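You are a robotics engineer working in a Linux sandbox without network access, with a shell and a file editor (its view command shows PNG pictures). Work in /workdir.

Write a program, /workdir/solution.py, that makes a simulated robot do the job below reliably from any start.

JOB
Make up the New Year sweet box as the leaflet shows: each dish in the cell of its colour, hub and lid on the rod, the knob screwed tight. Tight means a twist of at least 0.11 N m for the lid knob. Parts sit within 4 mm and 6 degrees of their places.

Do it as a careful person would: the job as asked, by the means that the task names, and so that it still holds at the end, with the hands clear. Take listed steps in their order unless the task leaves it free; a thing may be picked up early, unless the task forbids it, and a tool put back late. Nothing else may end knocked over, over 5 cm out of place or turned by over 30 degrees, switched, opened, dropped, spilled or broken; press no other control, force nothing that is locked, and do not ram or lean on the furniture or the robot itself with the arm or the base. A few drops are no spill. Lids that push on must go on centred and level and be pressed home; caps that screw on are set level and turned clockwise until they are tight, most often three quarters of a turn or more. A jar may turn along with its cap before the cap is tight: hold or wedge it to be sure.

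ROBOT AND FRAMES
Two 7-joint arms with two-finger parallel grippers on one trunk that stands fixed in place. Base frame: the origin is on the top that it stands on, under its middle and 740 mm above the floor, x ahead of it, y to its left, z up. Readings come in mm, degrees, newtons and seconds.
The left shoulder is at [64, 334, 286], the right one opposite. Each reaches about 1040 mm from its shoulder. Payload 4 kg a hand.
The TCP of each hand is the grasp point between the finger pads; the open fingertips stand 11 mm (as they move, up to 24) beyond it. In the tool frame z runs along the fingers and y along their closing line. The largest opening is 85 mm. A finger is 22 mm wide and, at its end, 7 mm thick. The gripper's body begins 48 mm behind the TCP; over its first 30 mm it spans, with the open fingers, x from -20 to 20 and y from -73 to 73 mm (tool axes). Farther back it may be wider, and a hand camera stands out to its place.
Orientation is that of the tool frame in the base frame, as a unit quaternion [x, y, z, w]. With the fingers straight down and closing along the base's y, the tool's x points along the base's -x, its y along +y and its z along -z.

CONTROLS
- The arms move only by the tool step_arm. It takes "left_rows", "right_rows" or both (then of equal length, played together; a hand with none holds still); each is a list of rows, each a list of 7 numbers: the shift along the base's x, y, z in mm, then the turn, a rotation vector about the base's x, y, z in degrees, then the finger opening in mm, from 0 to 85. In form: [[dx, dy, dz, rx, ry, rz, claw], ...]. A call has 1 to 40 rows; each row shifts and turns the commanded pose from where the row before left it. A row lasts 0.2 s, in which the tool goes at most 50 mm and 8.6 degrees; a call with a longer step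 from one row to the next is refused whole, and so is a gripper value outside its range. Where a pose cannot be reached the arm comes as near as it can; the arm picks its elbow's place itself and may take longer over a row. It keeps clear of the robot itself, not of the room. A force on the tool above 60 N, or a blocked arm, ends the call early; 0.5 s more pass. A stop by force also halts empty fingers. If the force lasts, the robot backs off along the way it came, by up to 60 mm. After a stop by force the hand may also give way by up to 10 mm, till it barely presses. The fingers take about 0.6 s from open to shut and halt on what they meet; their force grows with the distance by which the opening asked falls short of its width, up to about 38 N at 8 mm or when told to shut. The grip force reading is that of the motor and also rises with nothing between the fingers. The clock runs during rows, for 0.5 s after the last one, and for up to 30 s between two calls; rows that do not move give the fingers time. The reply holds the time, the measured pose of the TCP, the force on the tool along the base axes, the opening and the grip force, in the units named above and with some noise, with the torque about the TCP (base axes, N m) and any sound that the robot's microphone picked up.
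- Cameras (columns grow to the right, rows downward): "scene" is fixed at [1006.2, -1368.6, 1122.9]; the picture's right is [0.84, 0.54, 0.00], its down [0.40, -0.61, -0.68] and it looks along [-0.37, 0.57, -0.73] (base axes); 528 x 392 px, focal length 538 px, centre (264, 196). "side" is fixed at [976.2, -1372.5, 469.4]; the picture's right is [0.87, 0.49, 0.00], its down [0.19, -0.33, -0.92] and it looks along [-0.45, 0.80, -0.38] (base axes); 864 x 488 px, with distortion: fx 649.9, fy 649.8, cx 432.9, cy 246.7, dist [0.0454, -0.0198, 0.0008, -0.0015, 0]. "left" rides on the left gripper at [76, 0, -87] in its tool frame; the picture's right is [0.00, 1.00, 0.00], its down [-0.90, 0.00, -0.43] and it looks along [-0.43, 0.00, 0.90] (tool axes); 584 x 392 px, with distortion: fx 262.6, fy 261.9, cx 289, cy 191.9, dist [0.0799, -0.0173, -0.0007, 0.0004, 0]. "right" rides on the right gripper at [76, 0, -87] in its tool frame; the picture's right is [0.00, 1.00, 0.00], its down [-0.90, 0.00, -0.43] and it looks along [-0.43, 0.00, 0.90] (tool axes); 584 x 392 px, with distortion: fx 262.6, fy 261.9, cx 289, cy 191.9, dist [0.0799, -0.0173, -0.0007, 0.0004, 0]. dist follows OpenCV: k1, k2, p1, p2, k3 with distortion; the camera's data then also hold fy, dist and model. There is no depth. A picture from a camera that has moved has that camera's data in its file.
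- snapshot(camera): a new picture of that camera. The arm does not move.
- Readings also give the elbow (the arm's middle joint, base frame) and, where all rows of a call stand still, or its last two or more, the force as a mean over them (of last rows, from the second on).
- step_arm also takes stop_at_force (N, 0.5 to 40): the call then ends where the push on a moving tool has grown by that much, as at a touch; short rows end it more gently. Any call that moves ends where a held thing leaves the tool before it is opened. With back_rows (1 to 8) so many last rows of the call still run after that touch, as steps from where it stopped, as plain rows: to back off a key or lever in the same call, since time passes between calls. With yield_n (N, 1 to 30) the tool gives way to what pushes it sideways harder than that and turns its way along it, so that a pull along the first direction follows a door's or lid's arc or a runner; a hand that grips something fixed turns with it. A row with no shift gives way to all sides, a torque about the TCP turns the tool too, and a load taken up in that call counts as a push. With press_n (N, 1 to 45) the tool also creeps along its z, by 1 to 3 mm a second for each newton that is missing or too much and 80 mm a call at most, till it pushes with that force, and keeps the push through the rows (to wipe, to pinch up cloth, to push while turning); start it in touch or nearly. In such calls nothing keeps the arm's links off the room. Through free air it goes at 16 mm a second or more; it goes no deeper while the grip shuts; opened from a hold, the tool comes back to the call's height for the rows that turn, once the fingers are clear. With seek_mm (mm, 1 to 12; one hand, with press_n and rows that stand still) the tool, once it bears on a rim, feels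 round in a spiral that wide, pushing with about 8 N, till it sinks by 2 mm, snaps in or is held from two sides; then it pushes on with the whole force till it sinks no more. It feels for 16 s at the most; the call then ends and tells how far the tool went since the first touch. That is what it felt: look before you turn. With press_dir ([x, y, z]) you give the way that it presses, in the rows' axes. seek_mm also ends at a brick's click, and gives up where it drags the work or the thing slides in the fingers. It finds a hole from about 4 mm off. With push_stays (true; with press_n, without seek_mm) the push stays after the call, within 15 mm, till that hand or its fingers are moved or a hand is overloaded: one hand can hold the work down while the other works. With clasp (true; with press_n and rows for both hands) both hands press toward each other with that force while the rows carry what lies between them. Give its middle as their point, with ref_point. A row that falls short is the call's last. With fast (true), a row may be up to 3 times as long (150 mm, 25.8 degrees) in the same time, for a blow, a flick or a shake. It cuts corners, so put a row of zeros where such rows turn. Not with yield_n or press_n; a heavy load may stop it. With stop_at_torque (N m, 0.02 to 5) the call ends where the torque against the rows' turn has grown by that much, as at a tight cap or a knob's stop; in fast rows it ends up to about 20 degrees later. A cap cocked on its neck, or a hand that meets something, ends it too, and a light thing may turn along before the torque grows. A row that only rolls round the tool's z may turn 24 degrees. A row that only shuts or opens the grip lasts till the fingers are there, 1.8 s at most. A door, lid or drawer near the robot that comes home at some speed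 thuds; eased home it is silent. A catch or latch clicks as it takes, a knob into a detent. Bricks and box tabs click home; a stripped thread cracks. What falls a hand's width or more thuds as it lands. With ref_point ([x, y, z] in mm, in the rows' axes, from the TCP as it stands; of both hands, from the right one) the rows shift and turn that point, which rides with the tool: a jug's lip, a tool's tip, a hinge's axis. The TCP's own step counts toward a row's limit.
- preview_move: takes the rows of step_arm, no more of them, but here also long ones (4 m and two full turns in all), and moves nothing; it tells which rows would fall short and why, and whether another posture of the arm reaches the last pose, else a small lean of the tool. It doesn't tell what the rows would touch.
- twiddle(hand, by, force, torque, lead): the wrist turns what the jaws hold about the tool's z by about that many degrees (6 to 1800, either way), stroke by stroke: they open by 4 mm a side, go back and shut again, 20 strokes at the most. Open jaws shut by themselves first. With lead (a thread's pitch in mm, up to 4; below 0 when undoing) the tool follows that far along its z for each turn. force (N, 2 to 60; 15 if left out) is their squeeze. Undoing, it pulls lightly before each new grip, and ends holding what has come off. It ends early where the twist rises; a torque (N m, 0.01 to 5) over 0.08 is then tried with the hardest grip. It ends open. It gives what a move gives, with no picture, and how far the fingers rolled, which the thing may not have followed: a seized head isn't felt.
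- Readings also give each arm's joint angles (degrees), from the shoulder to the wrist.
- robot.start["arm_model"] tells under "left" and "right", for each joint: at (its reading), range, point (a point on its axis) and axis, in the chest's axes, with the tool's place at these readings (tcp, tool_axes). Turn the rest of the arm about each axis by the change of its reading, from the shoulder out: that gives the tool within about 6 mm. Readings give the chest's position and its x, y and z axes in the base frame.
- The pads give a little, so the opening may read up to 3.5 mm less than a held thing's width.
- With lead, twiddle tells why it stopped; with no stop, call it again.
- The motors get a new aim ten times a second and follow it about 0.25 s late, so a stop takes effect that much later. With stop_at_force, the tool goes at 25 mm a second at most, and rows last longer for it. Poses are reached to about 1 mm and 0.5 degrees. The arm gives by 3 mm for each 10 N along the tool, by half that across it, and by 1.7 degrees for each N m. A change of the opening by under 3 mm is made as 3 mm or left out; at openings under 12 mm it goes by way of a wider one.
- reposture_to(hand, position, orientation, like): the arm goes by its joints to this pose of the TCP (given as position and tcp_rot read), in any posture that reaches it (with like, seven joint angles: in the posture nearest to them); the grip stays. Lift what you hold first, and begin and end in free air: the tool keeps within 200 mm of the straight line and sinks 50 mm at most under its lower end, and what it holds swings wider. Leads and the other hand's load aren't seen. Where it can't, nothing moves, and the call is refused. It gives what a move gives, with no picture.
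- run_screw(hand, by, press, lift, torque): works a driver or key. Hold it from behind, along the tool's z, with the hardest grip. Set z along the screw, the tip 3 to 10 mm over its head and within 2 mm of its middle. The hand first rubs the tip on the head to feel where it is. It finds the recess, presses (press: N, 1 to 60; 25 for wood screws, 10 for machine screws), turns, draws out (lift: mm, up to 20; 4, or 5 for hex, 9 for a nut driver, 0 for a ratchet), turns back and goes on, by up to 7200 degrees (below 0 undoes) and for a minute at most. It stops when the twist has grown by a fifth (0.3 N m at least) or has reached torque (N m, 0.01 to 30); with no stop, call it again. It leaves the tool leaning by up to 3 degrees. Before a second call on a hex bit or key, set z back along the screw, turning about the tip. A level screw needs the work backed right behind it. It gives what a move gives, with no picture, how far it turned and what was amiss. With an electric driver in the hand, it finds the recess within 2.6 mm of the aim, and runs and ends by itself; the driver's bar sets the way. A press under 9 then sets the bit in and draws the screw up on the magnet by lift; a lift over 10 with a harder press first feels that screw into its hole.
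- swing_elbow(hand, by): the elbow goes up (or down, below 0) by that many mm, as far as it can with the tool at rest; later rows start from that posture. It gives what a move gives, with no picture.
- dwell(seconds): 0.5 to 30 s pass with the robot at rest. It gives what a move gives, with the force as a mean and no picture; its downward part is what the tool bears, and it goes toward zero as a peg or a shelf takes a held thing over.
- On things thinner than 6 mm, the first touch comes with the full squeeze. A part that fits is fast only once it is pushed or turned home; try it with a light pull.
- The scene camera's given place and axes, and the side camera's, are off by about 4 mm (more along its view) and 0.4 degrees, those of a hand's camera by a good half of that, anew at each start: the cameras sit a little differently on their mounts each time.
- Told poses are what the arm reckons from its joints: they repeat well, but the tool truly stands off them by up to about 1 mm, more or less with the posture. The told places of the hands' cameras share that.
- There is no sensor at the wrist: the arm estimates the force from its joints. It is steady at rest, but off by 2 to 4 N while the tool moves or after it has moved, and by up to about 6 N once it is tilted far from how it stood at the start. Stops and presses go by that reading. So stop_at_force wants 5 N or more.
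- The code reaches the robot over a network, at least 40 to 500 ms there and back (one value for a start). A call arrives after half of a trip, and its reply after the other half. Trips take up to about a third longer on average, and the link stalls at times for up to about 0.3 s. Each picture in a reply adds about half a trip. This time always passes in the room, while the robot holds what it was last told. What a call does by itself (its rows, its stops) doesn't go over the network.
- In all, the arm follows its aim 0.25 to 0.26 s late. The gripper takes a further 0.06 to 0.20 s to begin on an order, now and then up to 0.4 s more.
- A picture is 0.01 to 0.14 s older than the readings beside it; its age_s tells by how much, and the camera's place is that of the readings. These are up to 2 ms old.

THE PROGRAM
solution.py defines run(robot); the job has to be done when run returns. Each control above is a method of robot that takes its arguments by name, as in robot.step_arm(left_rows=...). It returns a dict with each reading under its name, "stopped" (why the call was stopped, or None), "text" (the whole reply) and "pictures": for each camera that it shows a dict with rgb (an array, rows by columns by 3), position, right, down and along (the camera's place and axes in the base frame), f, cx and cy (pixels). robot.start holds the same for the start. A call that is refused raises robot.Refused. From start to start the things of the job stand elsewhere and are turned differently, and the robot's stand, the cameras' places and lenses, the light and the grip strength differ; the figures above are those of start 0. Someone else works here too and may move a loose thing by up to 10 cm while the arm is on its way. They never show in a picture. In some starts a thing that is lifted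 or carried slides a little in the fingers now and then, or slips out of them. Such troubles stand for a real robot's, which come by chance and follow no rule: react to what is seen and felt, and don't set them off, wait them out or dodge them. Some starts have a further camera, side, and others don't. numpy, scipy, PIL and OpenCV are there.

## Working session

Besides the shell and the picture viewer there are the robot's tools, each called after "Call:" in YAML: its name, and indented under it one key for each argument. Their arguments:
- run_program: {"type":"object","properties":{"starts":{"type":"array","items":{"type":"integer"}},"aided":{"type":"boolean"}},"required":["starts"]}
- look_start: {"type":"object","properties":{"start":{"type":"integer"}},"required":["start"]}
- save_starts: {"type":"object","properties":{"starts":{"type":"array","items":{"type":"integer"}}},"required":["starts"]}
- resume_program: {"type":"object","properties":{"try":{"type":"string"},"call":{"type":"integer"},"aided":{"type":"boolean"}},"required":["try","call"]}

Start 0 reads:
t: 0.0
left_position: [373.4, -42.7, 254.2]
left_tcp_rot: [0.0, 1.0, -0.001, 0.0]
left_contact_force: [0.0, 0.0, 0.0]
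left_wrist_torque: [0.0, 0.0, 0.0]
left_finger_gap: 85.1
left_finger_force: 0.0
left_joint angles: [42.6, 27.2, -11.4, 81.3, 5.4, 71.9, 125.6]
left_elbow: [205.1, 205.0, 661.1]
right_position: [208.0, -781.8, 272.4]
right_tcp_rot: [0.0, 1.0, 0.0, 0.0]
right_contact_force: [0.0, 0.0, 0.0]
right_wrist_torque: [0.0, 0.0, 0.0]
right_finger_gap: 85.1
right_finger_force: 0.0
right_joint angles: [-58.1, 24.8, 21.3, 82.4, -9.1, 74.5, -99.9]
right_elbow: [149.0, -485.0, 667.0]
chest position: [-0.2, -0.1, 285.7]
chest axes: [[1.0, 0.0, 0.0], [0.0, 1.0, 0.0], [0.0, 0.0, 1.0]]
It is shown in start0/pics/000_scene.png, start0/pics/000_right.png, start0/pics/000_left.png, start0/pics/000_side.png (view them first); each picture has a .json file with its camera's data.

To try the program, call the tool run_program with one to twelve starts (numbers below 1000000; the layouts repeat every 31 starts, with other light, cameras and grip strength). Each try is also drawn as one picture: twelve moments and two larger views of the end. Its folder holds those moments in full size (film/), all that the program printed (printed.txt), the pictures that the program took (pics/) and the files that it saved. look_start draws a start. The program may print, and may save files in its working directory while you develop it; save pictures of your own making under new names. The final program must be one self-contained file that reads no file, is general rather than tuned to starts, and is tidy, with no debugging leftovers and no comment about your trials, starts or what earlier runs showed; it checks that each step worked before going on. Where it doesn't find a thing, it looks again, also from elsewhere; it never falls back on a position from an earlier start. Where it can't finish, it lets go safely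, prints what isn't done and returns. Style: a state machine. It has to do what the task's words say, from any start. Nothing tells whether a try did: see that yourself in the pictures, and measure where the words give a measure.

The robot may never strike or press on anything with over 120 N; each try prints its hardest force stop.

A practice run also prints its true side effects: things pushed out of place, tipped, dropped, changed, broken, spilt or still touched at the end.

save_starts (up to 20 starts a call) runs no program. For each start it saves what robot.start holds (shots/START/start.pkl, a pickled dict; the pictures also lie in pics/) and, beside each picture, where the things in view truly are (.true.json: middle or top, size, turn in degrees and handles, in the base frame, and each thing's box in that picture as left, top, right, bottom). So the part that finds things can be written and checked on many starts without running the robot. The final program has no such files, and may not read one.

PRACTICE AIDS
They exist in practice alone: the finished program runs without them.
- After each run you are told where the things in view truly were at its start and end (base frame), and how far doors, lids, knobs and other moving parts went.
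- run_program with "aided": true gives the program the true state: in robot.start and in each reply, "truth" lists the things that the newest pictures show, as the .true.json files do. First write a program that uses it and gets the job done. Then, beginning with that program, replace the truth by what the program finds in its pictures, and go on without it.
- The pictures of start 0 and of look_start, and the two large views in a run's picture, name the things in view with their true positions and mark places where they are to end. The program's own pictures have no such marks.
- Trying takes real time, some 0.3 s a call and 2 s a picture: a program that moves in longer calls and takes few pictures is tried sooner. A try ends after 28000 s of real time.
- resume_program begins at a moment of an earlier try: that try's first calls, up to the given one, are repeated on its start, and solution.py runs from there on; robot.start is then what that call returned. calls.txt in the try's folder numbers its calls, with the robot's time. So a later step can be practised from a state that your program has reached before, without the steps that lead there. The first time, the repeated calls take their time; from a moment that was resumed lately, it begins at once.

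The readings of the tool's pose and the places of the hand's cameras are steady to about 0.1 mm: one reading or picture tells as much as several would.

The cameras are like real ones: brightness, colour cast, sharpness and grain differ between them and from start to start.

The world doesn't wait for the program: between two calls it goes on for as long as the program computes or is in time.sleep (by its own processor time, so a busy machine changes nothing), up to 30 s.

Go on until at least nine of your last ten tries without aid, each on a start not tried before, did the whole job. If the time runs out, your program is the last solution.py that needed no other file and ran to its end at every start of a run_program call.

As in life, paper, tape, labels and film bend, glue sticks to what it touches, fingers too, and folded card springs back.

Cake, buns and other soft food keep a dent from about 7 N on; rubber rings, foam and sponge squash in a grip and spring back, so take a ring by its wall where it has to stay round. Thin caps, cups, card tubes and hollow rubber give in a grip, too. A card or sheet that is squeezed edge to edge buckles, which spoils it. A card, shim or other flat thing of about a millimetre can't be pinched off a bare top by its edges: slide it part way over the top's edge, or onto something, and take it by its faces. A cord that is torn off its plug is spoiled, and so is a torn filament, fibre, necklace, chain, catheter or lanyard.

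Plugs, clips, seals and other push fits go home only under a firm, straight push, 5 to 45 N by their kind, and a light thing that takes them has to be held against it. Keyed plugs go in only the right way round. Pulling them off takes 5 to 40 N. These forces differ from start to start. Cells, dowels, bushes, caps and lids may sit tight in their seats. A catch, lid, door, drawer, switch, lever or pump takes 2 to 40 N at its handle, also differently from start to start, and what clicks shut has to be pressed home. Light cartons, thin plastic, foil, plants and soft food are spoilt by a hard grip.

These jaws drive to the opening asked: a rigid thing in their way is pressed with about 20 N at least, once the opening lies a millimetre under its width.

```bash
cd /workdir; ls -laR . | head -50; for f in start0/pics/*.json; do echo $f; cat $f; echo; done; nproc; free -g; python3 -V
```

```text
.:
total 16
drwxr-xr-x  4 agent agent 4096 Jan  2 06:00 .
drwxr-xr-x 22 root  root  4096 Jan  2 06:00 ..
drwxr-xr-x  2 agent agent 4096 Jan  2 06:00 pics
drwxr-xr-x  3 agent agent 4096 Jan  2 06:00 start0

./pics:
total 8
drwxr-xr-x 2 agent agent 4096 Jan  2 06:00 .
drwxr-xr-x 4 agent agent 4096 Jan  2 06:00 ..

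./start0:
total 12
drwxr-xr-x 3 agent agent 4096 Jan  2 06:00 .
drwxr-xr-x 4 agent agent 4096 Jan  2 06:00 ..
drwxr-xr-x 2 agent agent 4096 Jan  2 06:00 pics

./start0/pics:
total 1488
drwxr-xr-x 2 agent agent   4096 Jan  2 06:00 .
drwxr-xr-x 3 agent agent   4096 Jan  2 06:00 ..
-rw-r--r-- 1 agent agent    268 Jan  1  1970 000_left.json
-rw-r--r-- 1 agent agent 299450 Jan  1  1970 000_left.png
-rw-r--r-- 1 agent agent    270 Jan  1  1970 000_right.json
-rw-r--r-- 1 agent agent 367467 Jan  1  1970 000_right.png
-rw-r--r-- 1 agent agent    197 Jan  1  1970 000_scene.json
-rw-r--r-- 1 agent agent 312159 Jan  1  1970 000_scene.png
-rw-r--r-- 1 agent agent    275 Jan  1  1970 000_side.json
-rw-r--r-- 1 agent agent 509368 Jan  1  1970 000_side.png
start0/pics/000_left.json
{"position": [296.9, -42.0, 341.7], "right": [0.0, 1.0, -0.001], "down": [0.9023, 0.0004, 0.4312], "along": [0.4312, -0.0009, -0.9023], "f": 262.6, "cx": 289.0, "cy": 191.9, "fy": 261.9, "dist": [0.0799, -0.0173, -0.0007, 0.0004, 0], "model": "radial", "age_s": 0.035}
start0/pics/000_right.json
{"position": [133.3, -782.3, 359.7], "right": [0.0004, 1.0, 0.0001], "down": [0.9025, -0.0004, 0.4305], "along": [0.4305, -0.0, -0.9025], "f": 262.6, "cx": 289.0, "cy": 191.9, "fy": 261.9, "dist": [0.0799, -0.0173, -0.0007, 0.0004, 0], "model": "radial", "age_s": 0.032}
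start0/pics/000_scene.json
{"position": [1006.2, -1368.6, 1122.9], "right": [0.8404, 0.542, 0.0], "down": [0.3963, -0.6144, -0.6823], "along": [-0.3698, 0.5734, -0.7311], "f": 538.5, "cx": 264.0, "cy": 196.0, "age_s": 0.064}
start0/pics/000_side.json
{"position": [976.2, -1372.5, 469.4], "right": [0.8708, 0.4916, 0.0], "down": [0.1877, -0.3325, -0.9242], "along": [-0.4544, 0.8048, -0.3818], "f": 649.9, "cx": 432.9, "cy": 246.7, "fy": 649.8, "dist": [0.0454, -0.0198, 0.0008, -0.0015, 0], "model": "radial", "age_s": 0.046}
2
               total        used        free      shared  buff/cache   available
Mem:               3           0           3           0           0           3
Swap:              0           0           0
Python 3.13.15
```

View /workdir/start0/pics/000_scene.png

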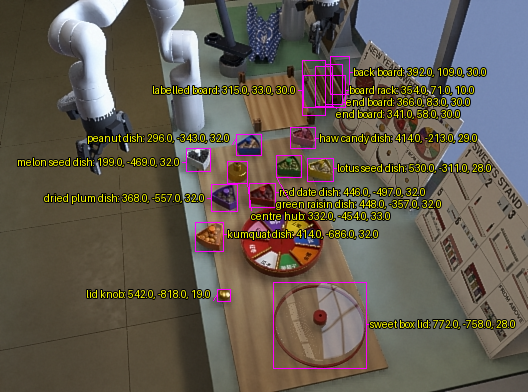

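View /workdir/start0/pics/000_right.png

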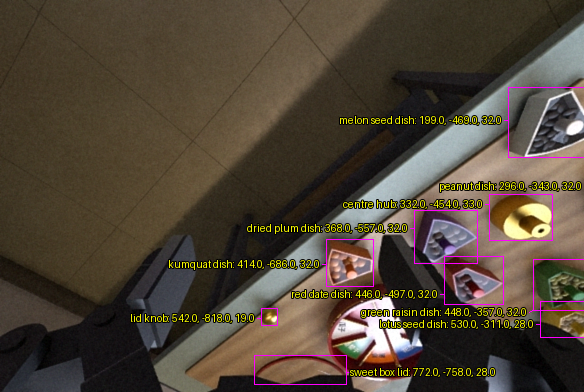

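View /workdir/start0/pics/000_left.png

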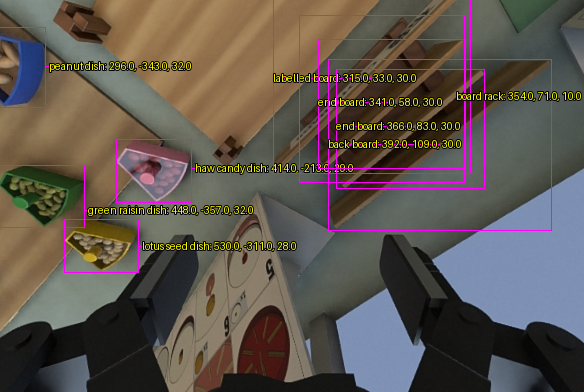

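View /workdir/start0/pics/000_side.png

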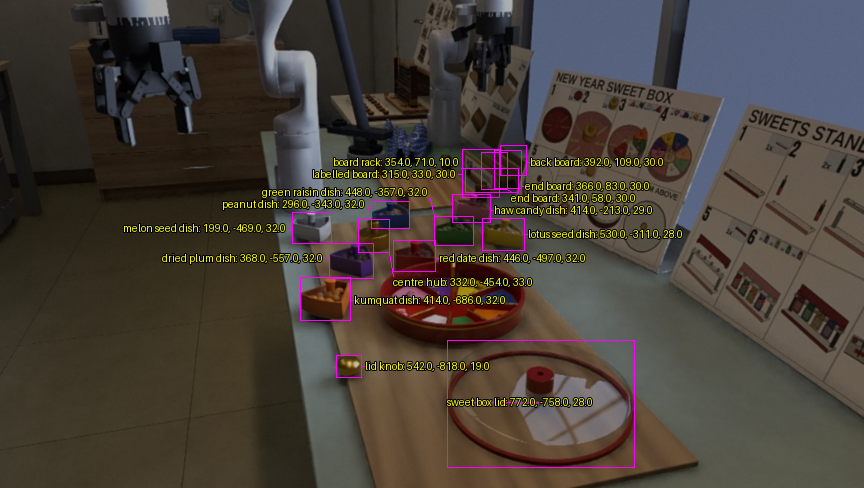

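Call:
save_starts:
  starts: [0,1,2,3,4,5,6,7,8,9,10,11,12,13,14,15]

```text
shots/0: start.pkl, pics/000_scene.true.json, pics/000_right.true.json, pics/000_left.true.json, pics/000_side.true.json
shots/1: start.pkl, pics/000_scene.true.json, pics/000_right.true.json, pics/000_left.true.json, pics/000_side.true.json
shots/2: start.pkl, pics/000_scene.true.json, pics/000_right.true.json, pics/000_left.true.json, pics/000_side.true.json
shots/3: start.pkl, pics/000_scene.true.json, pics/000_right.true.json, pics/000_left.true.json, pics/000_side.true.json
shots/4: start.pkl, pics/000_scene.true.json, pics/000_right.true.json, pics/000_left.true.json, pics/000_side.true.json
shots/5: start.pkl, pics/000_scene.true.json, pics/000_right.true.json, pics/000_left.true.json, pics/000_side.true.json
shots/6: start.pkl, pics/000_scene.true.json, pics/000_right.true.json, pics/000_left.true.json, pics/000_side.true.json
shots/7: start.pkl, pics/000_scene.true.json, pics/000_right.true.json, pics/000_left.true.json, pics/000_side.true.json
shots/8: start.pkl, pics/000_scene.true.json, pics/000_right.true.json, pics/000_left.true.json, pics/000_side.true.json
shots/9: start.pkl, pics/000_scene.true.json, pics/000_right.true.json, pics/000_left.true.json, pics/000_side.true.json
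shots/10: start.pkl, pics/000_scene.true.json, pics/000_right.true.json, pics/000_left.true.json, pics/000_side.true.json
shots/11: start.pkl, pics/000_scene.true.json, pics/000_right.true.json, pics/000_left.true.json, pics/000_side.true.json
shots/12: start.pkl, pics/000_scene.true.json, pics/000_right.true.json, pics/000_left.true.json, pics/000_side.true.json
shots/13: start.pkl, pics/000_scene.true.json, pics/000_right.true.json, pics/000_left.true.json, pics/000_side.true.json
shots/14: start.pkl, pics/000_scene.true.json, pics/000_right.true.json, pics/000_left.true.json, pics/000_side.true.json
shots/15: start.pkl, pics/000_scene.true.json, pics/000_right.true.json, pics/000_left.true.json, pics/000_side.true.json
```

Call:
look_start:
  start: 1

```text
t: 0.0
left_position: [459.7, -9.2, 358.9]
left_tcp_rot: [0.0, 1.0, 0.0, 0.0]
left_contact_force: [0.0, 0.0, 0.0]
left_wrist_torque: [0.0, 0.0, 0.0]
left_finger_gap: 85.0
left_finger_force: 0.0
left_joint angles: [20.4, 35.6, -44.0, 55.7, 24.0, 96.4, 124.3]
left_elbow: [289.3, 252.0, 630.9]
right_position: [208.1, -781.6, 279.9]
right_tcp_rot: [0.0, 1.0, 0.0, 0.0]
right_contact_force: [0.0, 0.0, 0.0]
right_wrist_torque: [0.0, 0.0, 0.0]
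right_finger_gap: 85.0
right_finger_force: 0.1
right_joint angles: [-56.2, 24.8, 24.3, 81.5, -10.2, 76.0, -98.9]
right_elbow: [154.0, -482.0, 666.9]
chest position: [0.0, -0.1, 285.8]
chest axes: [[1.0, 0.0, 0.0], [0.0, 1.0, 0.0], [0.0, 0.0, 1.0]]
pictures: runs/002_start1/pics/000_scene.png, runs/002_start1/pics/000_right.png, runs/002_start1/pics/000_left.png, runs/002_start1/pics/000_side.png
```

```bash
cd /workdir; ls -R shots/0 runs; cat shots/0/pics/000_scene.true.json; echo; python3 -c "
import pickle
s=pickle.load(open('shots/0/start.pkl','rb'))
for k,v in s.items():
    if k=='pictures':
        for c,p in v.items(): print(c,{a:(b if a!='rgb' else b.shape) for a,b in p.items()})
    else: print(k,repr(v))
"; pip list 2>/dev/null
```

```text
runs:
002_start1

runs/002_start1:
pics

runs/002_start1/pics:
000_left.json
000_left.png
000_right.json
000_right.png
000_scene.json
000_scene.png
000_side.json
000_side.png

shots/0:
pics
start.pkl

shots/0/pics:
000_left.json
000_left.png
000_left.true.json
000_right.json
000_right.png
000_right.true.json
000_scene.json
000_scene.png
000_scene.true.json
000_side.json
000_side.png
000_side.true.json
{"time_s": 0.0, "things": [{"name": "red date dish", "centre": [446.0, -497.0, 32.0], "size": [68.0, 73.0, 47.0], "yaw": 43.0, "tilt": 0, "foot_top_z": [8.0, 55.0], "box": [249, 183, 275, 207]}, {"name": "melon seed dish", "centre": [199.0, -469.0, 32.0], "size": [68.0, 73.0, 47.0], "yaw": 22.0, "tilt": 0, "foot_top_z": [8.0, 55.0], "box": [186, 148, 210, 171]}, {"name": "green raisin dish", "centre": [448.0, -357.0, 32.0], "size": [68.0, 73.0, 47.0], "yaw": 48.0, "tilt": 0, "foot_top_z": [8.0, 55.0], "box": [276, 155, 301, 177]}, {"name": "kumquat dish", "centre": [414.0, -686.0, 32.0], "size": [68.0, 73.0, 47.0], "yaw": -85.0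, "tilt": 0, "foot_top_z": [8.0, 55.0], "box": [195, 222, 223, 251]}, {"name": "peanut dish", "centre": [296.0, -343.0, 32.0], "size": [68.0, 73.0, 47.0], "yaw": 55.0, "tilt": 0, "foot_top_z": [8.0, 55.0], "box": [236, 134, 261, 155]}, {"name": "lotus seed dish", "centre": [530.0, -311.0, 28.0], "size": [68.0, 73.0, 47.0], "yaw": 43.0, "tilt": 9, "foot_top_z": [-1.0, 57.0], "box": [307, 158, 333, 181]}, {"name": "dried plum dish", "centre": [368.0, -557.0, 32.0], "size": [68.0, 73.0, 47.0], "yaw": 155.0, "tilt": 0, "foot_top_z": [8.0, 55.0], "box": [211, 184, 237, 211]}, {"name": "haw candy dish", "centre": [414.0, -213.0, 29.0], "size": [68.0, 73.0, 47.0], "yaw": 47.0, "tilt": 12, "foot_top_z": [-1.0, 60.0], "box": [290, 127, 315, 148]}, {"name": "centre hub", "centre": [332.0, -454.0, 33.0], "size": [58.0, 58.0, 49.0], "yaw": -168.0, "tilt": 0, "foot_top_z": [8.0, 57.0], "box": [227, 161, 247, 183]}, {"name": "sweet box lid", "centre": [772.0, -758.0, 28.0], "size": [214.0, 214.0, 40.0], "yaw": -147.0, "tilt": 0, "foot_top_z": [8.0, 48.0], "box": [273, 282, 366, 368]}, {"name": "lid knob", "centre": [542.0, -818.0, 19.0], "size": [30.0, 30.0, 22.0], "yaw": 137.0, "tilt": 0, "foot_top_z": [8.0, 30.0], "box": [217, 289, 230, 301]}, {"name": "labelled board", "centre": [315.0, 33.0, 30.0], "size": [260.0, 6.0, 50.0], "yaw": -45.0, "tilt": 0, "foot_top_z": [5.0, 55.0], "box": [302, 60, 325, 115]}, {"name": "end board", "centre": [341.0, 58.0, 30.0], "size": [170.0, 6.0, 50.0], "yaw": -45.0, "tilt": 0, "foot_top_z": [5.0, 55.0], "box": [315, 66, 332, 106]}, {"name": "end board", "centre": [366.0, 83.0, 30.0], "size": [170.0, 6.0, 50.0], "yaw": -45.0, "tilt": 0, "foot_top_z": [5.0, 55.0], "box": [325, 64, 342, 104]}, {"name": "back board", "centre": [392.0, 109.0, 30.0], "size":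 [260.0, 6.0, 50.0], "yaw": -45.0, "tilt": 0, "foot_top_z": [5.0, 55.0], "box": [330, 56, 349, 94]}, {"name": "board rack", "centre": [354.0, 71.0, 10.0], "size": [150.0, 132.0, 20.0], "yaw": -45.0, "tilt": 0, "foot_top_z": [0.0, 20.0], "box": [303, 75, 345, 107]}]}
stopped None
text 't: 0.0\nleft_position: [373.4, -42.7, 254.2]\nleft_tcp_rot: [0.0, 1.0, -0.001, 0.0]\nleft_contact_force: [0.0, 0.0, 0.0]\nleft_wrist_torque: [0.0, 0.0, 0.0]\nleft_finger_gap: 85.1\nleft_finger_force: 0.0\nleft_joint angles: [42.6, 27.2, -11.4, 81.3, 5.4, 71.9, 125.6]\nleft_elbow: [205.1, 205.0, 661.1]\nright_position: [208.0, -781.8, 272.4]\nright_tcp_rot: [0.0, 1.0, 0.0, 0.0]\nright_contact_force: [0.0, 0.0, 0.0]\nright_wrist_torque: [0.0, 0.0, 0.0]\nright_finger_gap: 85.1\nright_finger_force: 0.0\nright_joint angles: [-58.1, 24.8, 21.3, 82.4, -9.1, 74.5, -99.9]\nright_elbow: [149.0, -485.0, 667.0]\nchest position: [-0.2, -0.1, 285.7]\nchest axes: [[1.0, 0.0, 0.0], [0.0, 1.0, 0.0], [0.0, 0.0, 1.0]]'
t 0.0
left_position [373.4, -42.7, 254.2]
left_tcp_rot [0.0, 1.0, -0.001, 0.0]
left_contact_force [0.0, 0.0, 0.0]
left_wrist_torque [0.0, 0.0, 0.0]
left_finger_gap 85.1
left_finger_force 0.0
left_joint angles [42.6, 27.2, -11.4, 81.3, 5.4, 71.9, 125.6]
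left_elbow [205.1, 205.0, 661.1]
right_position [208.0, -781.8, 272.4]
right_tcp_rot [0.0, 1.0, 0.0, 0.0]
right_contact_force [0.0, 0.0, 0.0]
right_wrist_torque [0.0, 0.0, 0.0]
right_finger_gap 85.1
right_finger_force 0.0
right_joint angles [-58.1, 24.8, 21.3, 82.4, -9.1, 74.5, -99.9]
right_elbow [149.0, -485.0, 667.0]
chest position [-0.2, -0.1, 285.7]
chest axes [[1.0, 0.0, 0.0], [0.0, 1.0, 0.0], [0.0, 0.0, 1.0]]
scene {'position': array([ 1006.2, -1368.6,  1122.9]), 'right': array([0.8404, 0.542 , 0.    ]), 'down': array([ 0.3963, -0.6144, -0.6823]), 'along': array([-0.3698,  0.5734, -0.7311]), 'f': 538.5, 'cx': 264.0, 'cy': 196.0, 'age_s': 0.064, 'rgb': (392, 528, 3)}
right {'position': array([ 133.3, -782.3,  359.7]), 'right': array([4.e-04, 1.e+00, 1.e-04]), 'down': array([ 9.025e-01, -4.000e-04,  4.305e-01]), 'along': array([ 0.4305, -0.    , -0.9025]), 'f': 262.6, 'cx': 289.0, 'cy': 191.9, 'fy': 261.9, 'dist': array([ 0.0799, -0.0173, -0.0007,  0.0004,  0.    ]), 'model': 'radial', 'age_s': 0.032, 'rgb': (392, 584, 3)}
left {'position': array([296.9, -42. , 341.7]), 'right': array([ 0.   ,  1.   , -0.001]), 'down': array([9.023e-01, 4.000e-04, 4.312e-01]), 'along': array([ 4.312e-01, -9.000e-04, -9.023e-01]), 'f': 262.6, 'cx': 289.0, 'cy': 191.9, 'fy': 261.9, 'dist': array([ 0.0799, -0.0173, -0.0007,  0.0004,  0.    ]), 'model': 'radial', 'age_s': 0.035, 'rgb': (392, 584, 3)}
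side {'position': array([  976.2, -1372.5,   469.4]), 'right': array([0.8708, 0.4916, 0.    ]), 'down': array([ 0.1877, -0.3325, -0.9242]), 'along': array([-0.4544,  0.8048, -0.3818]), 'f': 649.9, 'cx': 432.9, 'cy': 246.7, 'fy': 649.8, 'dist': array([ 0.0454, -0.0198,  0.0008, -0.0015,  0.    ]), 'model': 'radial', 'age_s': 0.046, 'rgb': (488, 864, 3)}
arm_model {'left': {'at': [42.56, 27.22, -11.39, 81.35, 5.43, 71.91, 125.58], 'range': [[-175.0, 175.0], [-126.0, 126.0], [-175.0, 175.0], [2.0, 145.0], [-175.0, 175.0], [-117.0, 117.0], [-175.0, 175.0]], 'point': [[60.0, 330.0, -128.3], [63.6, 334.0, 0.0], [138.8, 273.6, 187.1], [204.7, 204.6, 374.8], [315.0, 39.6, 310.8], [373.4, -42.4, 278.0], [373.4, -42.7, 110.6]], 'axis': [[0.0, 0.0, -1.0], [0.6764, 0.7366, 0.0], [0.3369, -0.3094, 0.8892], [0.7924, 0.6033, -0.0903], [0.5534, -0.7733, -0.3095], [0.8131, 0.5821, -0.0004], [0.0003, -0.0011, -1.0]], 'slides': [False, False, False, False, False, False, False], 'tcp': [373.4, -42.8, -31.5], 'tool_axes': [[-1.0, -0.0004, -0.0003], [-0.0004, 1.0, -0.0011], [0.0003, -0.0011, -1.0]]}, 'right': {'at': [-58.09, 24.8, 21.34, 82.4, -9.09, 74.49, -99.92], 'range': [[-175.0, 175.0], [-126.0, 126.0], [-175.0, 175.0], [2.0, 145.0], [-175.0, 175.0], [-117.0, 117.0], [-175.0, 175.0]], 'point': [[60.0, -330.0, -128.3], [55.4, -332.8, 0.0], [96.7, -411.1, 191.0], [149.5, -484.7, 381.0], [190.2, -681.2, 324.3], [208.0, -781.7, 296.0], [208.1, -781.7, 128.6]], 'axis': [[0.0, 0.0, 1.0], [0.8489, 0.5285, 0.0], [-0.2217, 0.3561, -0.9078], [0.9653, 0.2119, -0.1527], [-0.1661, 0.9492, 0.2672], [0.985, 0.1725, -0.0004], [0.0004, 0.0003, 1.0]], 'slides': [False, False, False, False, False, False, False], 'tcp': [208.1, -781.8, -13.5], 'tool_axes': [[-1.0, -0.0002, 0.0004], [-0.0002, 1.0, -0.0003],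 [-0.0004, -0.0003, -1.0]]}}
```

View /workdir/runs/002_start1/pics/000_scene.png

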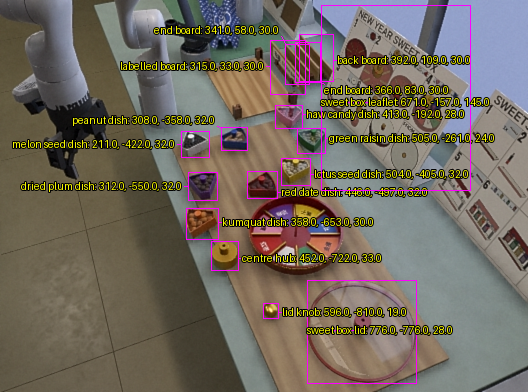

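View /workdir/shots/0/pics/000_side.png

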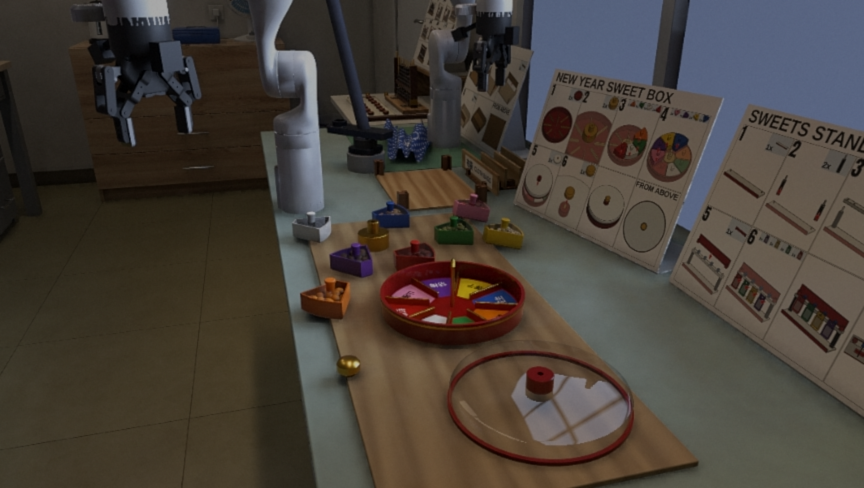

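Call:
save_starts:
  starts: [16,17,18,19,20,21,22,23,24,25,26,27,28,29,30]

```text
shots/16: start.pkl, pics/000_scene.true.json, pics/000_right.true.json, pics/000_left.true.json, pics/000_side.true.json
shots/17: start.pkl, pics/000_scene.true.json, pics/000_right.true.json, pics/000_left.true.json, pics/000_side.true.json
shots/18: start.pkl, pics/000_scene.true.json, pics/000_right.true.json, pics/000_left.true.json, pics/000_side.true.json
shots/19: start.pkl, pics/000_scene.true.json, pics/000_right.true.json, pics/000_left.true.json, pics/000_side.true.json
shots/20: start.pkl, pics/000_scene.true.json, pics/000_right.true.json, pics/000_left.true.json, pics/000_side.true.json
shots/21: start.pkl, pics/000_scene.true.json, pics/000_right.true.json, pics/000_left.true.json, pics/000_side.true.json
shots/22: start.pkl, pics/000_scene.true.json, pics/000_right.true.json, pics/000_left.true.json, pics/000_side.true.json
shots/23: start.pkl, pics/000_scene.true.json, pics/000_right.true.json, pics/000_left.true.json, pics/000_side.true.json
shots/24: start.pkl, pics/000_scene.true.json, pics/000_right.true.json, pics/000_left.true.json, pics/000_side.true.json
shots/25: start.pkl, pics/000_scene.true.json, pics/000_right.true.json, pics/000_left.true.json, pics/000_side.true.json
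shots/26: start.pkl, pics/000_scene.true.json, pics/000_right.true.json, pics/000_left.true.json, pics/000_side.true.json
shots/27: start.pkl, pics/000_scene.true.json, pics/000_right.true.json, pics/000_left.true.json, pics/000_side.true.json
shots/28: start.pkl, pics/000_scene.true.json, pics/000_right.true.json, pics/000_left.true.json, pics/000_side.true.json
shots/29: start.pkl, pics/000_scene.true.json, pics/000_right.true.json, pics/000_left.true.json, pics/000_side.true.json
shots/30: start.pkl, pics/000_scene.true.json, pics/000_right.true.json, pics/000_left.true.json, pics/000_side.true.json
```

```bash
cd /workdir; cat > tab.py <<'E'
import json,glob,pickle,collections
D=collections.defaultdict(list)
for s in range(31):
    T={}
    for f in glob.glob(f'shots/{s}/pics/*.true.json'):
        for t in json.load(open(f))['things']: T[t['name']]=t
    st=pickle.load(open(f'shots/{s}/start.pkl','rb'))
    print(s,list(st['pictures']),st['left_position'],st['right_position'],st['pictures']['scene']['position'],st['chest position'])
    for n,t in T.items(): D[n].append((s,t))
for n,l in D.items():
    print(n,l[0][1]['size'],len(l), [k for k in l[0][1] if k not in('name','centre','size','yaw','tilt','foot_top_z','box')])
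    if any(w in n for w in ('dish','hub','lid','box','tray')):
        print('   ',' '.join(f"{s}:({t['centre'][0]:.0f},{t['centre'][1]:.0f},{t['centre'][2]:.0f}|{t['yaw']:.0f},{t['tilt']})" for s,t in l))
E
python3 tab.py
```

```text
0 ['scene', 'right', 'left', 'side'] [373.4, -42.7, 254.2] [208.0, -781.8, 272.4] [ 1006.2 -1368.6  1122.9] [-0.2, -0.1, 285.7]
1 ['scene', 'right', 'left', 'side'] [459.7, -9.2, 358.9] [208.1, -781.6, 279.9] [  779.2 -1297.    915.1] [0.0, -0.1, 285.8]
2 ['scene', 'right', 'left', 'side'] [459.7, -2.3, 358.9] [419.8, -591.8, 326.8] [  615.3 -1570.1  1139.3] [0.2, -0.0, 285.8]
3 ['scene', 'right', 'left', 'side'] [451.5, -88.1, 304.2] [171.2, -661.4, 319.2] [  831.3 -1248.9   822.1] [-0.0, 0.1, 285.7]
4 ['scene', 'right', 'left', 'side'] [542.1, -32.4, 280.6] [396.8, -432.8, 343.7] [  861.4 -1180.4   902.6] [-0.0, -0.0, 285.6]
5 ['scene', 'right', 'left', 'side'] [376.4, -11.4, 276.5] [515.6, -479.7, 267.6] [ 345.8 -802.8  861.2] [0.2, 0.1, 285.7]
6 ['scene', 'right', 'left', 'side'] [459.1, -27.3, 358.9] [358.0, -514.8, 347.9] [  373.7 -1286.    960.4] [-0.0, 0.0, 285.9]
7 ['scene', 'right', 'left', 'side'] [460.1, -6.3, 359.0] [171.1, -662.1, 358.1] [  721.  -1425.9   790.5] [0.0, -0.1, 285.8]
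8 ['scene', 'right', 'left', 'side'] [541.6, -39.0, 280.9] [413.7, -628.6, 283.2] [  57.6 -164.5  955.6] [0.1, 0.1, 285.9]
9 ['scene', 'right', 'left', 'side'] [542.6, -26.2, 285.0] [421.3, -532.8, 267.4] [  519.1 -1384.7   736.6] [-0.0, 0.1, 285.9]
10 ['scene', 'right', 'left', 'side'] [372.2, -56.5, 275.3] [465.0, -591.4, 261.3] [ 873.5 1130.8 1212.4] [0.0, 0.1, 285.9]
11 ['scene', 'right', 'left', 'side'] [535.4, -93.3, 252.1] [207.3, -781.3, 258.7] [ 1002.5 -1313.9   688.4] [-0.2, -0.0, 285.8]
12 ['scene', 'right', 'left', 'side'] [374.9, -30.9, 340.2] [449.4, -599.4, 322.9] [  669.  -1549.   1040.3] [0.1, -0.1, 285.7]
13 ['scene', 'right', 'left', 'side'] [368.7, -74.1, 337.3] [207.1, -781.8, 259.8] [  789.9 -1351.4   757.6] [-0.1, -0.1, 285.8]
14 ['scene', 'right', 'left', 'side'] [539.1, -68.4, 318.7] [429.4, -618.1, 259.3] [  958.9 -1626.5  1043.7] [-0.0, 0.1, 285.9]
15 ['scene', 'right', 'left', 'side'] [459.5, -31.7, 358.8] [429.2, -618.4, 251.0] [  763.3 -1363.9   738.5] [0.0, 0.0, 285.9]
16 ['scene', 'right', 'left', 'side'] [541.8, -38.9, 323.4] [450.7, -602.1, 249.1] [  648.4 -1753.5   830.2] [0.0, 0.1, 285.8]
17 ['scene', 'right', 'left', 'side'] [452.7, -81.7, 269.4] [412.0, -542.9, 270.9] [  693.  -1347.7   827. ] [0.0, 0.0, 285.7]
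18 ['scene', 'right', 'left', 'side'] [538.4, -73.5, 286.8] [384.5, -496.0, 339.7] [  690.3 -1807.6   899.3] [-0.1, 0.0, 285.8]
19 ['scene', 'right', 'left', 'side'] [442.1, 127.0, 273.5] [469.8, -384.9, 283.9] [ 696.1  925.7 1165.6] [-0.0, 0.0, 285.5]
20 ['scene', 'right', 'left', 'side'] [375.7, -19.9, 281.4] [428.9, -618.3, 264.6] [  854.2 -1328.5   695.6] [-0.1, 0.2, 285.8]
21 ['scene', 'right', 'left', 'side'] [458.6, -26.6, 358.9] [393.8, -431.4, 323.9] [  537.8 -1542.    710.2] [0.0, 0.1, 285.8]
22 ['scene', 'right', 'left', 'side'] [459.1, -27.6, 358.9] [426.3, -472.7, 263.2] [  560.8 -1221.2  1013.6] [0.1, -0.0, 285.7]
23 ['scene', 'right', 'left', 'side'] [376.0, -10.4, 356.1] [207.8, -782.2, 298.3] [  876.2 -1700.4   930.9] [-0.0, -0.0, 285.9]
24 ['scene', 'right', 'left', 'side'] [459.9, -8.5, 358.5] [170.9, -662.0, 307.0] [  751.5 -1349.8  1318. ] [0.1, -0.0, 285.8]
25 ['scene', 'right', 'left', 'side'] [450.1, -90.8, 304.7] [427.9, -489.1, 269.0] [  683.  -1215.2   946.9] [0.3, -0.0, 285.9]
26 ['scene', 'right', 'left', 'side'] [542.7, -25.8, 297.0] [426.2, -653.6, 312.9] [  575.7 -1397.5   874.9] [-0.2, 0.0, 285.9]
27 ['scene', 'right', 'left', 'side'] [374.3, -39.5, 253.1] [454.3, -495.8, 312.2] [1062.6 -709.7  996.7] [-0.1, -0.1, 285.9]
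28 ['scene', 'right', 'left', 'side'] [451.3, -88.0, 306.5] [394.2, -494.6, 290.3] [  483.2 -1526.3  1213.2] [-0.2, 0.1, 285.8]
29 ['scene', 'right', 'left', 'side'] [459.4, -25.2, 358.7] [407.8, -632.7, 304.6] [  971.6 -1351.2   779.2] [0.1, -0.0, 286.0]
30 ['scene', 'right', 'left', 'side'] [459.6, -11.8, 358.9] [439.1, -513.3, 357.2] [  881.7 -1222.9   932.8] [0.0, 0.1, 285.7]
red date dish [68.0, 73.0, 47.0] 31 []
    0:(446,-497,32|43,0) 1:(446,-497,32|43,0) 2:(446,-497,32|43,0) 3:(446,-497,32|43,0) 4:(446,-497,32|43,0) 5:(454,-82,31|60,11) 6:(412,-718,29|-29,13) 7:(446,-497,32|43,0) 8:(446,-497,32|43,0) 9:(446,-497,32|43,0) 10:(286,-233,32|178,0) 11:(446,-497,32|43,0) 12:(446,-497,32|43,0) 13:(420,-722,29|-44,11) 14:(446,-497,32|43,0) 15:(446,-497,32|43,0) 16:(446,-497,32|43,0) 17:(446,-497,32|43,0) 18:(446,-497,32|43,0) 19:(336,-133,32|178,0) 20:(446,-497,32|43,0) 21:(509,-828,27|-13,12) 22:(446,-497,32|43,0) 23:(434,-739,28|111,14) 24:(446,-497,32|43,0) 25:(446,-497,32|43,0) 26:(446,-497,32|43,0) 27:(286,-183,32|178,0) 28:(316,-466,32|-44,0) 29:(446,-497,32|43,0) 30:(446,-497,32|43,0)
melon seed dish [68.0, 73.0, 47.0] 31 []
    0:(199,-469,32|22,0) 1:(211,-422,32|83,0) 2:(172,-379,28|-4,9) 3:(171,-431,32|169,0) 4:(207,-441,32|-175,0) 5:(458,-382,30|2,13) 6:(172,-380,27|-109,11) 7:(167,-398,29|-83,11) 8:(163,-409,30|171,10) 9:(185,-385,29|-17,11) 10:(439,-497,29|-80,11) 11:(173,-481,28|94,11) 12:(215,-440,32|-72,0) 13:(164,-405,29|-116,15) 14:(212,-443,32|139,0) 15:(134,-429,28|-59,14) 16:(178,-419,32|-100,0) 17:(173,-456,32|12,0) 18:(180,-439,32|138,0) 19:(439,-402,29|-153,8) 20:(214,-441,32|110,0) 21:(172,-393,29|-58,10) 22:(210,-405,32|-40,0) 23:(170,-390,29|-154,8) 24:(160,-420,31|-158,11) 25:(252,-438,32|38,0) 26:(190,-413,32|-54,0) 27:(462,-391,30|-82,10) 28:(179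,-421,32|58,0) 29:(169,-473,29|52,11) 30:(177,-486,28|111,13)
green raisin dish [68.0, 73.0, 47.0] 31 []
    0:(448,-357,32|48,0) 1:(505,-261,24|-122,0) 2:(499,-290,29|133,9) 3:(462,-341,32|135,0) 4:(448,-357,32|48,0) 5:(201,-220,32|95,0) 6:(511,-295,28|142,13) 7:(448,-357,32|48,0) 8:(448,-357,32|48,0) 9:(448,-357,32|48,0) 10:(186,-331,32|-177,0) 11:(448,-357,32|48,0) 12:(500,-280,28|-101,9) 13:(505,-293,28|176,10) 14:(561,-388,32|130,0) 15:(448,-357,32|48,0) 16:(584,-324,24|-34,0) 17:(448,-357,32|48,0) 18:(445,-337,32|131,0) 19:(98,-160,24|-24,0) 20:(502,-362,32|-44,0) 21:(611,-358,24|-84,0) 22:(523,-245,24|-80,0) 23:(566,-216,24|-140,0) 24:(472,-318,32|76,0) 25:(495,-296,30|70,10) 26:(576,-247,24|53,0) 27:(186,-281,32|-177,0) 28:(428,-390,32|-40,0) 29:(448,-357,32|48,0) 30:(498,-292,29|42,11)
kumquat dish [68.0, 73.0, 47.0] 31 []
    0:(414,-686,32|-85,0) 1:(358,-653,30|-149,12) 2:(322,-630,29|88,10) 3:(393,-685,31|-66,11) 4:(554,-809,32|138,0) 5:(386,-183,32|-172,0) 6:(373,-541,32|139,0) 7:(443,-697,32|50,0) 8:(376,-568,32|53,0) 9:(376,-568,32|53,0) 10:(386,-233,32|-172,0) 11:(442,-742,29|130,12) 12:(376,-568,32|53,0) 13:(376,-568,32|53,0) 14:(360,-667,29|30,10) 15:(376,-568,32|53,0) 16:(330,-641,28|118,13) 17:(343,-642,30|-135,12) 18:(513,-841,27|119,9) 19:(436,-133,32|-172,0) 20:(350,-644,30|-40,14) 21:(396,-673,32|109,0) 22:(356,-587,32|121,0) 23:(356,-631,32|-33,0) 24:(375,-650,32|-125,0) 25:(360,-672,29|74,9) 26:(376,-675,30|-128,12) 27:(386,-183,32|-172,0) 28:(345,-622,32|91,0) 29:(321,-636,28|90,10) 30:(347,-605,32|145,0)
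peanut dish [68.0, 73.0, 47.0] 31 []
    0:(296,-343,32|55,0) 1:(308,-358,32|39,0) 2:(308,-358,32|39,0) 3:(308,-358,32|39,0) 4:(308,-358,32|39,0) 5:(286,-379,32|174,0) 6:(308,-358,32|39,0) 7:(308,-358,32|39,0) 8:(307,-342,32|-128,0) 9:(284,-336,32|-138,0) 10:(286,-429,32|174,0) 11:(271,-377,32|149,0) 12:(308,-358,32|39,0) 13:(287,-355,32|-171,0) 14:(308,-358,32|39,0) 15:(308,-358,32|39,0) 16:(289,-331,32|67,0) 17:(329,-343,32|119,0) 18:(308,-358,32|39,0) 19:(336,-329,32|174,0) 20:(269,-343,32|45,0) 21:(271,-339,32|-126,0) 22:(308,-358,32|39,0) 23:(299,-479,32|52,0) 24:(295,-335,32|-149,0) 25:(308,-358,32|39,0) 26:(297,-373,32|-124,0) 27:(337,-440,31|-21,11) 28:(252,-347,32|-110,0) 29:(311,-349,32|-142,0) 30:(261,-379,32|-119,0)
lotus seed dish [68.0, 73.0, 47.0] 31 []
    0:(530,-311,28|43,9) 1:(504,-405,32|-143,0) 2:(520,-391,32|44,0) 3:(650,-373,24|-13,0) 4:(517,-426,32|35,0) 5:(95,-195,28|178,9) 6:(595,-357,24|-118,0) 7:(558,-335,28|-157,8) 8:(517,-426,32|35,0) 9:(568,-377,31|29,14) 10:(99,-213,29|-21,9) 11:(579,-371,29|-27,9) 12:(615,-343,24|-106,0) 13:(567,-385,32|-133,0) 14:(511,-268,26|179,8) 15:(593,-340,24|-120,0) 16:(517,-426,32|35,0) 17:(523,-302,28|-139,8) 18:(550,-400,32|-140,0) 19:(236,-133,32|170,0) 20:(688,-482,29|137,10) 21:(487,-391,32|129,0) 22:(732,-432,24|51,0) 23:(571,-375,30|22,11) 24:(580,-369,29|-118,9) 25:(517,-426,32|35,0) 26:(551,-397,32|-42,0) 27:(186,-183,32|170,0) 28:(558,-322,27|-171,10) 29:(517,-426,32|35,0) 30:(572,-369,29|-144,11)
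dried plum dish [68.0, 73.0, 47.0] 31 []
    0:(368,-557,32|155,0) 1:(312,-550,32|124,0) 2:(306,-498,32|38,0) 3:(306,-498,32|38,0) 4:(306,-498,32|38,0) 5:(386,-281,32|173,0) 6:(254,-494,32|-121,0) 7:(321,-625,29|38,11) 8:(306,-498,32|38,0) 9:(306,-498,32|38,0) 10:(386,-331,32|173,0) 11:(306,-498,32|38,0) 12:(306,-498,32|38,0) 13:(306,-498,32|38,0) 14:(251,-558,29|-149,10) 15:(306,-498,32|38,0) 16:(306,-498,32|38,0) 17:(306,-498,32|38,0) 18:(306,-498,32|38,0) 19:(436,-231,32|173,0) 20:(285,-507,32|48,0) 21:(304,-527,32|58,0) 22:(306,-498,32|38,0) 23:(432,-496,32|40,0) 24:(306,-498,32|38,0) 25:(301,-542,32|-33,0) 26:(457,-758,30|141,10) 27:(386,-281,32|173,0) 28:(244,-551,29|137,10) 29:(291,-522,32|-43,0) 30:(306,-498,32|38,0)
haw candy dish [68.0, 73.0, 47.0] 31 []
    0:(414,-213,29|47,12) 1:(413,-192,28|-118,8) 2:(351,-254,32|141,0) 3:(378,-288,32|42,0) 4:(392,-209,32|128,0) 5:(183,-388,32|-111,0) 6:(378,-288,32|42,0) 7:(422,-244,32|-139,0) 8:(380,-256,32|164,0) 9:(417,-216,30|134,11) 10:(145,-453,32|127,0) 11:(378,-288,32|42,0) 12:(400,-213,32|-160,0) 13:(406,-217,31|-20,11) 14:(378,-288,32|42,0) 15:(382,-227,32|75,0) 16:(357,-253,32|118,0) 17:(379,-236,32|14,0) 18:(356,-248,32|128,0) 19:(190,-373,32|-17,0) 20:(450,-272,32|-127,0) 21:(369,-271,32|74,0) 22:(366,-247,32|29,0) 23:(355,-304,32|126,0) 24:(411,-201,29|-112,10) 25:(366,-251,32|101,0) 26:(269,-533,32|91,0) 27:(163,-414,32|107,0) 28:(387,-249,32|-41,0) 29:(384,-247,32|66,0) 30:(421,-208,28|-143,9)
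centre hub [58.0, 58.0, 49.0] 31 []
    0:(332,-454,33|-168,0) 1:(452,-722,33|-162,0) 2:(378,-427,33|-45,0) 3:(378,-427,33|-45,0) 4:(378,-427,33|-45,0) 5:(285,-281,33|90,0) 6:(378,-427,33|-45,0) 7:(378,-427,33|-45,0) 8:(366,-412,33|144,0) 9:(364,-404,33|-89,0) 10:(468,-104,30|-120,11) 11:(378,-427,33|-45,0) 12:(378,-427,33|-45,0) 13:(429,-486,33|165,0) 14:(353,-442,33|-115,0) 15:(378,-427,33|-45,0) 16:(378,-427,33|-45,0) 17:(378,-427,33|-45,0) 18:(385,-689,30|-34,12) 19:(520,-22,29|15,11) 20:(334,-412,33|121,0) 21:(340,-408,33|30,0) 22:(378,-427,33|-45,0) 23:(381,-408,33|148,0) 24:(378,-427,33|-45,0) 25:(378,-427,33|-45,0) 26:(349,-262,33|-135,0) 27:(267,-274,33|97,0) 28:(398,-708,30|-43,11) 29:(378,-427,33|-45,0) 30:(378,-427,33|-45,0)
sweet box lid [214.0, 214.0, 40.0] 31 []
    0:(772,-758,28|-147,0) 1:(776,-776,28|-45,0) 2:(776,-776,28|-45,0) 3:(776,-776,28|-45,0) 4:(838,-705,28|-138,0) 5:(250,248,28|90,0) 6:(841,-729,28|-158,0) 7:(791,-752,28|46,0) 8:(795,-774,28|87,0) 9:(807,-732,28|36,0) 10:(250,198,28|90,0) 11:(809,-735,28|-140,0) 12:(822,-684,28|44,0) 13:(791,-762,28|33,0) 14:(808,-769,28|47,0) 15:(776,-776,28|-45,0) 16:(817,-743,28|139,0) 17:(826,-738,28|74,0) 18:(809,-768,28|-163,0) 19:(277,315,28|-72,0) 20:(776,-776,28|-45,0) 21:(819,-731,28|-112,0) 22:(831,-747,28|-176,0) 23:(819,-752,28|-140,0) 24:(828,-728,28|-111,0) 25:(776,-776,28|-45,0) 26:(850,-710,28|167,0) 27:(250,248,28|90,0) 28:(792,-754,28|37,0) 29:(813,-750,28|14,0) 30:(812,-758,28|0,0)
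lid knob [30.0, 30.0, 22.0] 31 []
    0:(542,-818,19|137,0) 1:(596,-810,19|58,0) 2:(491,-744,19|-158,0) 3:(511,-820,11|63,0) 4:(492,-725,19|99,0) 5:(422,254,19|-167,0) 6:(586,-796,19|-66,0) 7:(492,-767,19|109,0) 8:(379,-692,13|-4,49) 9:(414,-651,19|-37,0) 10:(408,10,19|6,0) 11:(573,-810,19|-133,0) 12:(470,-779,11|-151,0) 13:(500,-798,12|158,10) 14:(480,-750,19|-56,0) 15:(391,-668,19|-54,0) 16:(426,-651,19|39,0) 17:(474,-741,19|-77,0) 18:(463,-743,19|8,0) 19:(457,338,19|-129,0) 20:(535,-787,19|169,0) 21:(488,-716,19|65,0) 22:(426,-701,19|-174,0) 23:(503,-812,11|27,0) 24:(499,-824,11|-7,0) 25:(520,-775,19|47,0) 26:(551,-848,12|159,10) 27:(422,-99,19|-134,0) 28:(497,-730,19|33,0) 29:(422,-719,13|125,53) 30:(543,-793,19|54,0)
labelled board [260.0, 6.0, 50.0] 18 []
end board [170.0, 6.0, 50.0] 27 []
back board [260.0, 6.0, 50.0] 22 []
board rack [150.0, 132.0, 20.0] 2 []
sweet box leaflet [420.0, 136.0, 290.0] 19 []
    1:(671,-157,145|-40,0) 3:(703,-112,145|-42,0) 4:(730,-108,145|-41,0) 6:(668,-151,145|-65,0) 7:(680,-155,145|-49,0) 8:(711,-105,145|-51,0) 9:(701,-129,145|-47,0) 11:(701,-133,145|-43,0) 14:(675,-137,145|-38,0) 16:(653,-151,145|-51,0) 17:(698,-131,145|-52,0) 18:(710,-104,145|-52,0) 21:(660,-132,145|-47,0) 22:(678,-138,145|-54,0) 24:(705,-129,145|-41,0) 25:(701,-121,145|-44,0) 26:(677,-133,145|-53,0) 28:(695,-100,145|-47,0) 30:(709,-95,145|-46,0)
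round sweet box [214.0, 214.0, 84.0] 16 []
    2:(577,-605,50|-45,0) 5:(270,-14,50|90,0) 8:(577,-605,50|-45,0) 9:(577,-605,50|-45,0) 10:(270,-64,50|90,0) 12:(577,-605,50|-45,0) 14:(577,-605,50|-45,0) 15:(577,-605,50|-45,0) 16:(577,-605,50|-45,0) 19:(320,36,50|90,0) 20:(577,-605,50|-45,0) 22:(577,-605,50|-45,0) 25:(577,-605,50|-45,0) 26:(577,-605,50|-45,0) 27:(270,-14,50|90,0) 29:(577,-605,50|-45,0)
sweet box board [800.0, 330.0, 8.0] 17 []
    2:(552,-602,4|-45,0) 5:(285,-34,4|90,0) 8:(552,-602,4|-45,0) 9:(552,-602,4|-45,0) 10:(285,-84,4|90,0) 12:(552,-602,4|-45,0) 14:(552,-602,4|-45,0) 15:(552,-602,4|-45,0) 16:(552,-602,4|-45,0) 17:(552,-602,4|-45,0) 19:(335,16,4|90,0) 22:(552,-602,4|-45,0) 25:(552,-602,4|-45,0) 26:(552,-602,4|-45,0) 27:(285,-34,4|90,0) 28:(552,-602,4|-45,0) 29:(552,-602,4|-45,0)
bag tray [290.0, 200.0, 44.0] 3 []
    10:(145,-675,22|90,0) 13:(233,-85,22|-45,0) 19:(195,-575,22|90,0)
```

```bash
cd /workdir; mkdir -p v; cat > mont.py <<'E'
import sys,cv2,numpy as np
def mont(files,out,cols,scale=1,labels=None):
    ims=[cv2.imread(f) if isinstance(f,str) else f for f in files]
    ims=[cv2.resize(i,None,fx=scale,fy=scale,interpolation=cv2.INTER_AREA if scale<1 else cv2.INTER_CUBIC) for i in ims]
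    h=max(i.shape[0] for i in ims); w=max(i.shape[1] for i in ims)
    rows=(len(ims)+cols-1)//cols
    M=np.zeros((rows*h,cols*w,3),np.uint8)
    for k,i in enumerate(ims):
        i=i.copy()
        if labels: cv2.putText(i,str(labels[k]),(4,18),0,0.6,(0,255,255),2)
        M[k//cols*h:k//cols*h+i.shape[0],k%cols*w:k%cols*w+i.shape[1]]=i
    cv2.imwrite(out,M)
E
python3 -c "
from mont import mont
for j,ss in enumerate([range(0,12),range(12,24),range(24,31)]):
    mont([f'shots/{s}/pics/000_scene.png' for s in ss],f'v/scene{j}.png',4,0.9,list(ss))
mont([f'shots/{s}/pics/000_side.png' for s in (5,10,19,27)],f'v/side0.png',2,1,(5,10,19,27))
"
```

```text
(no output)
```

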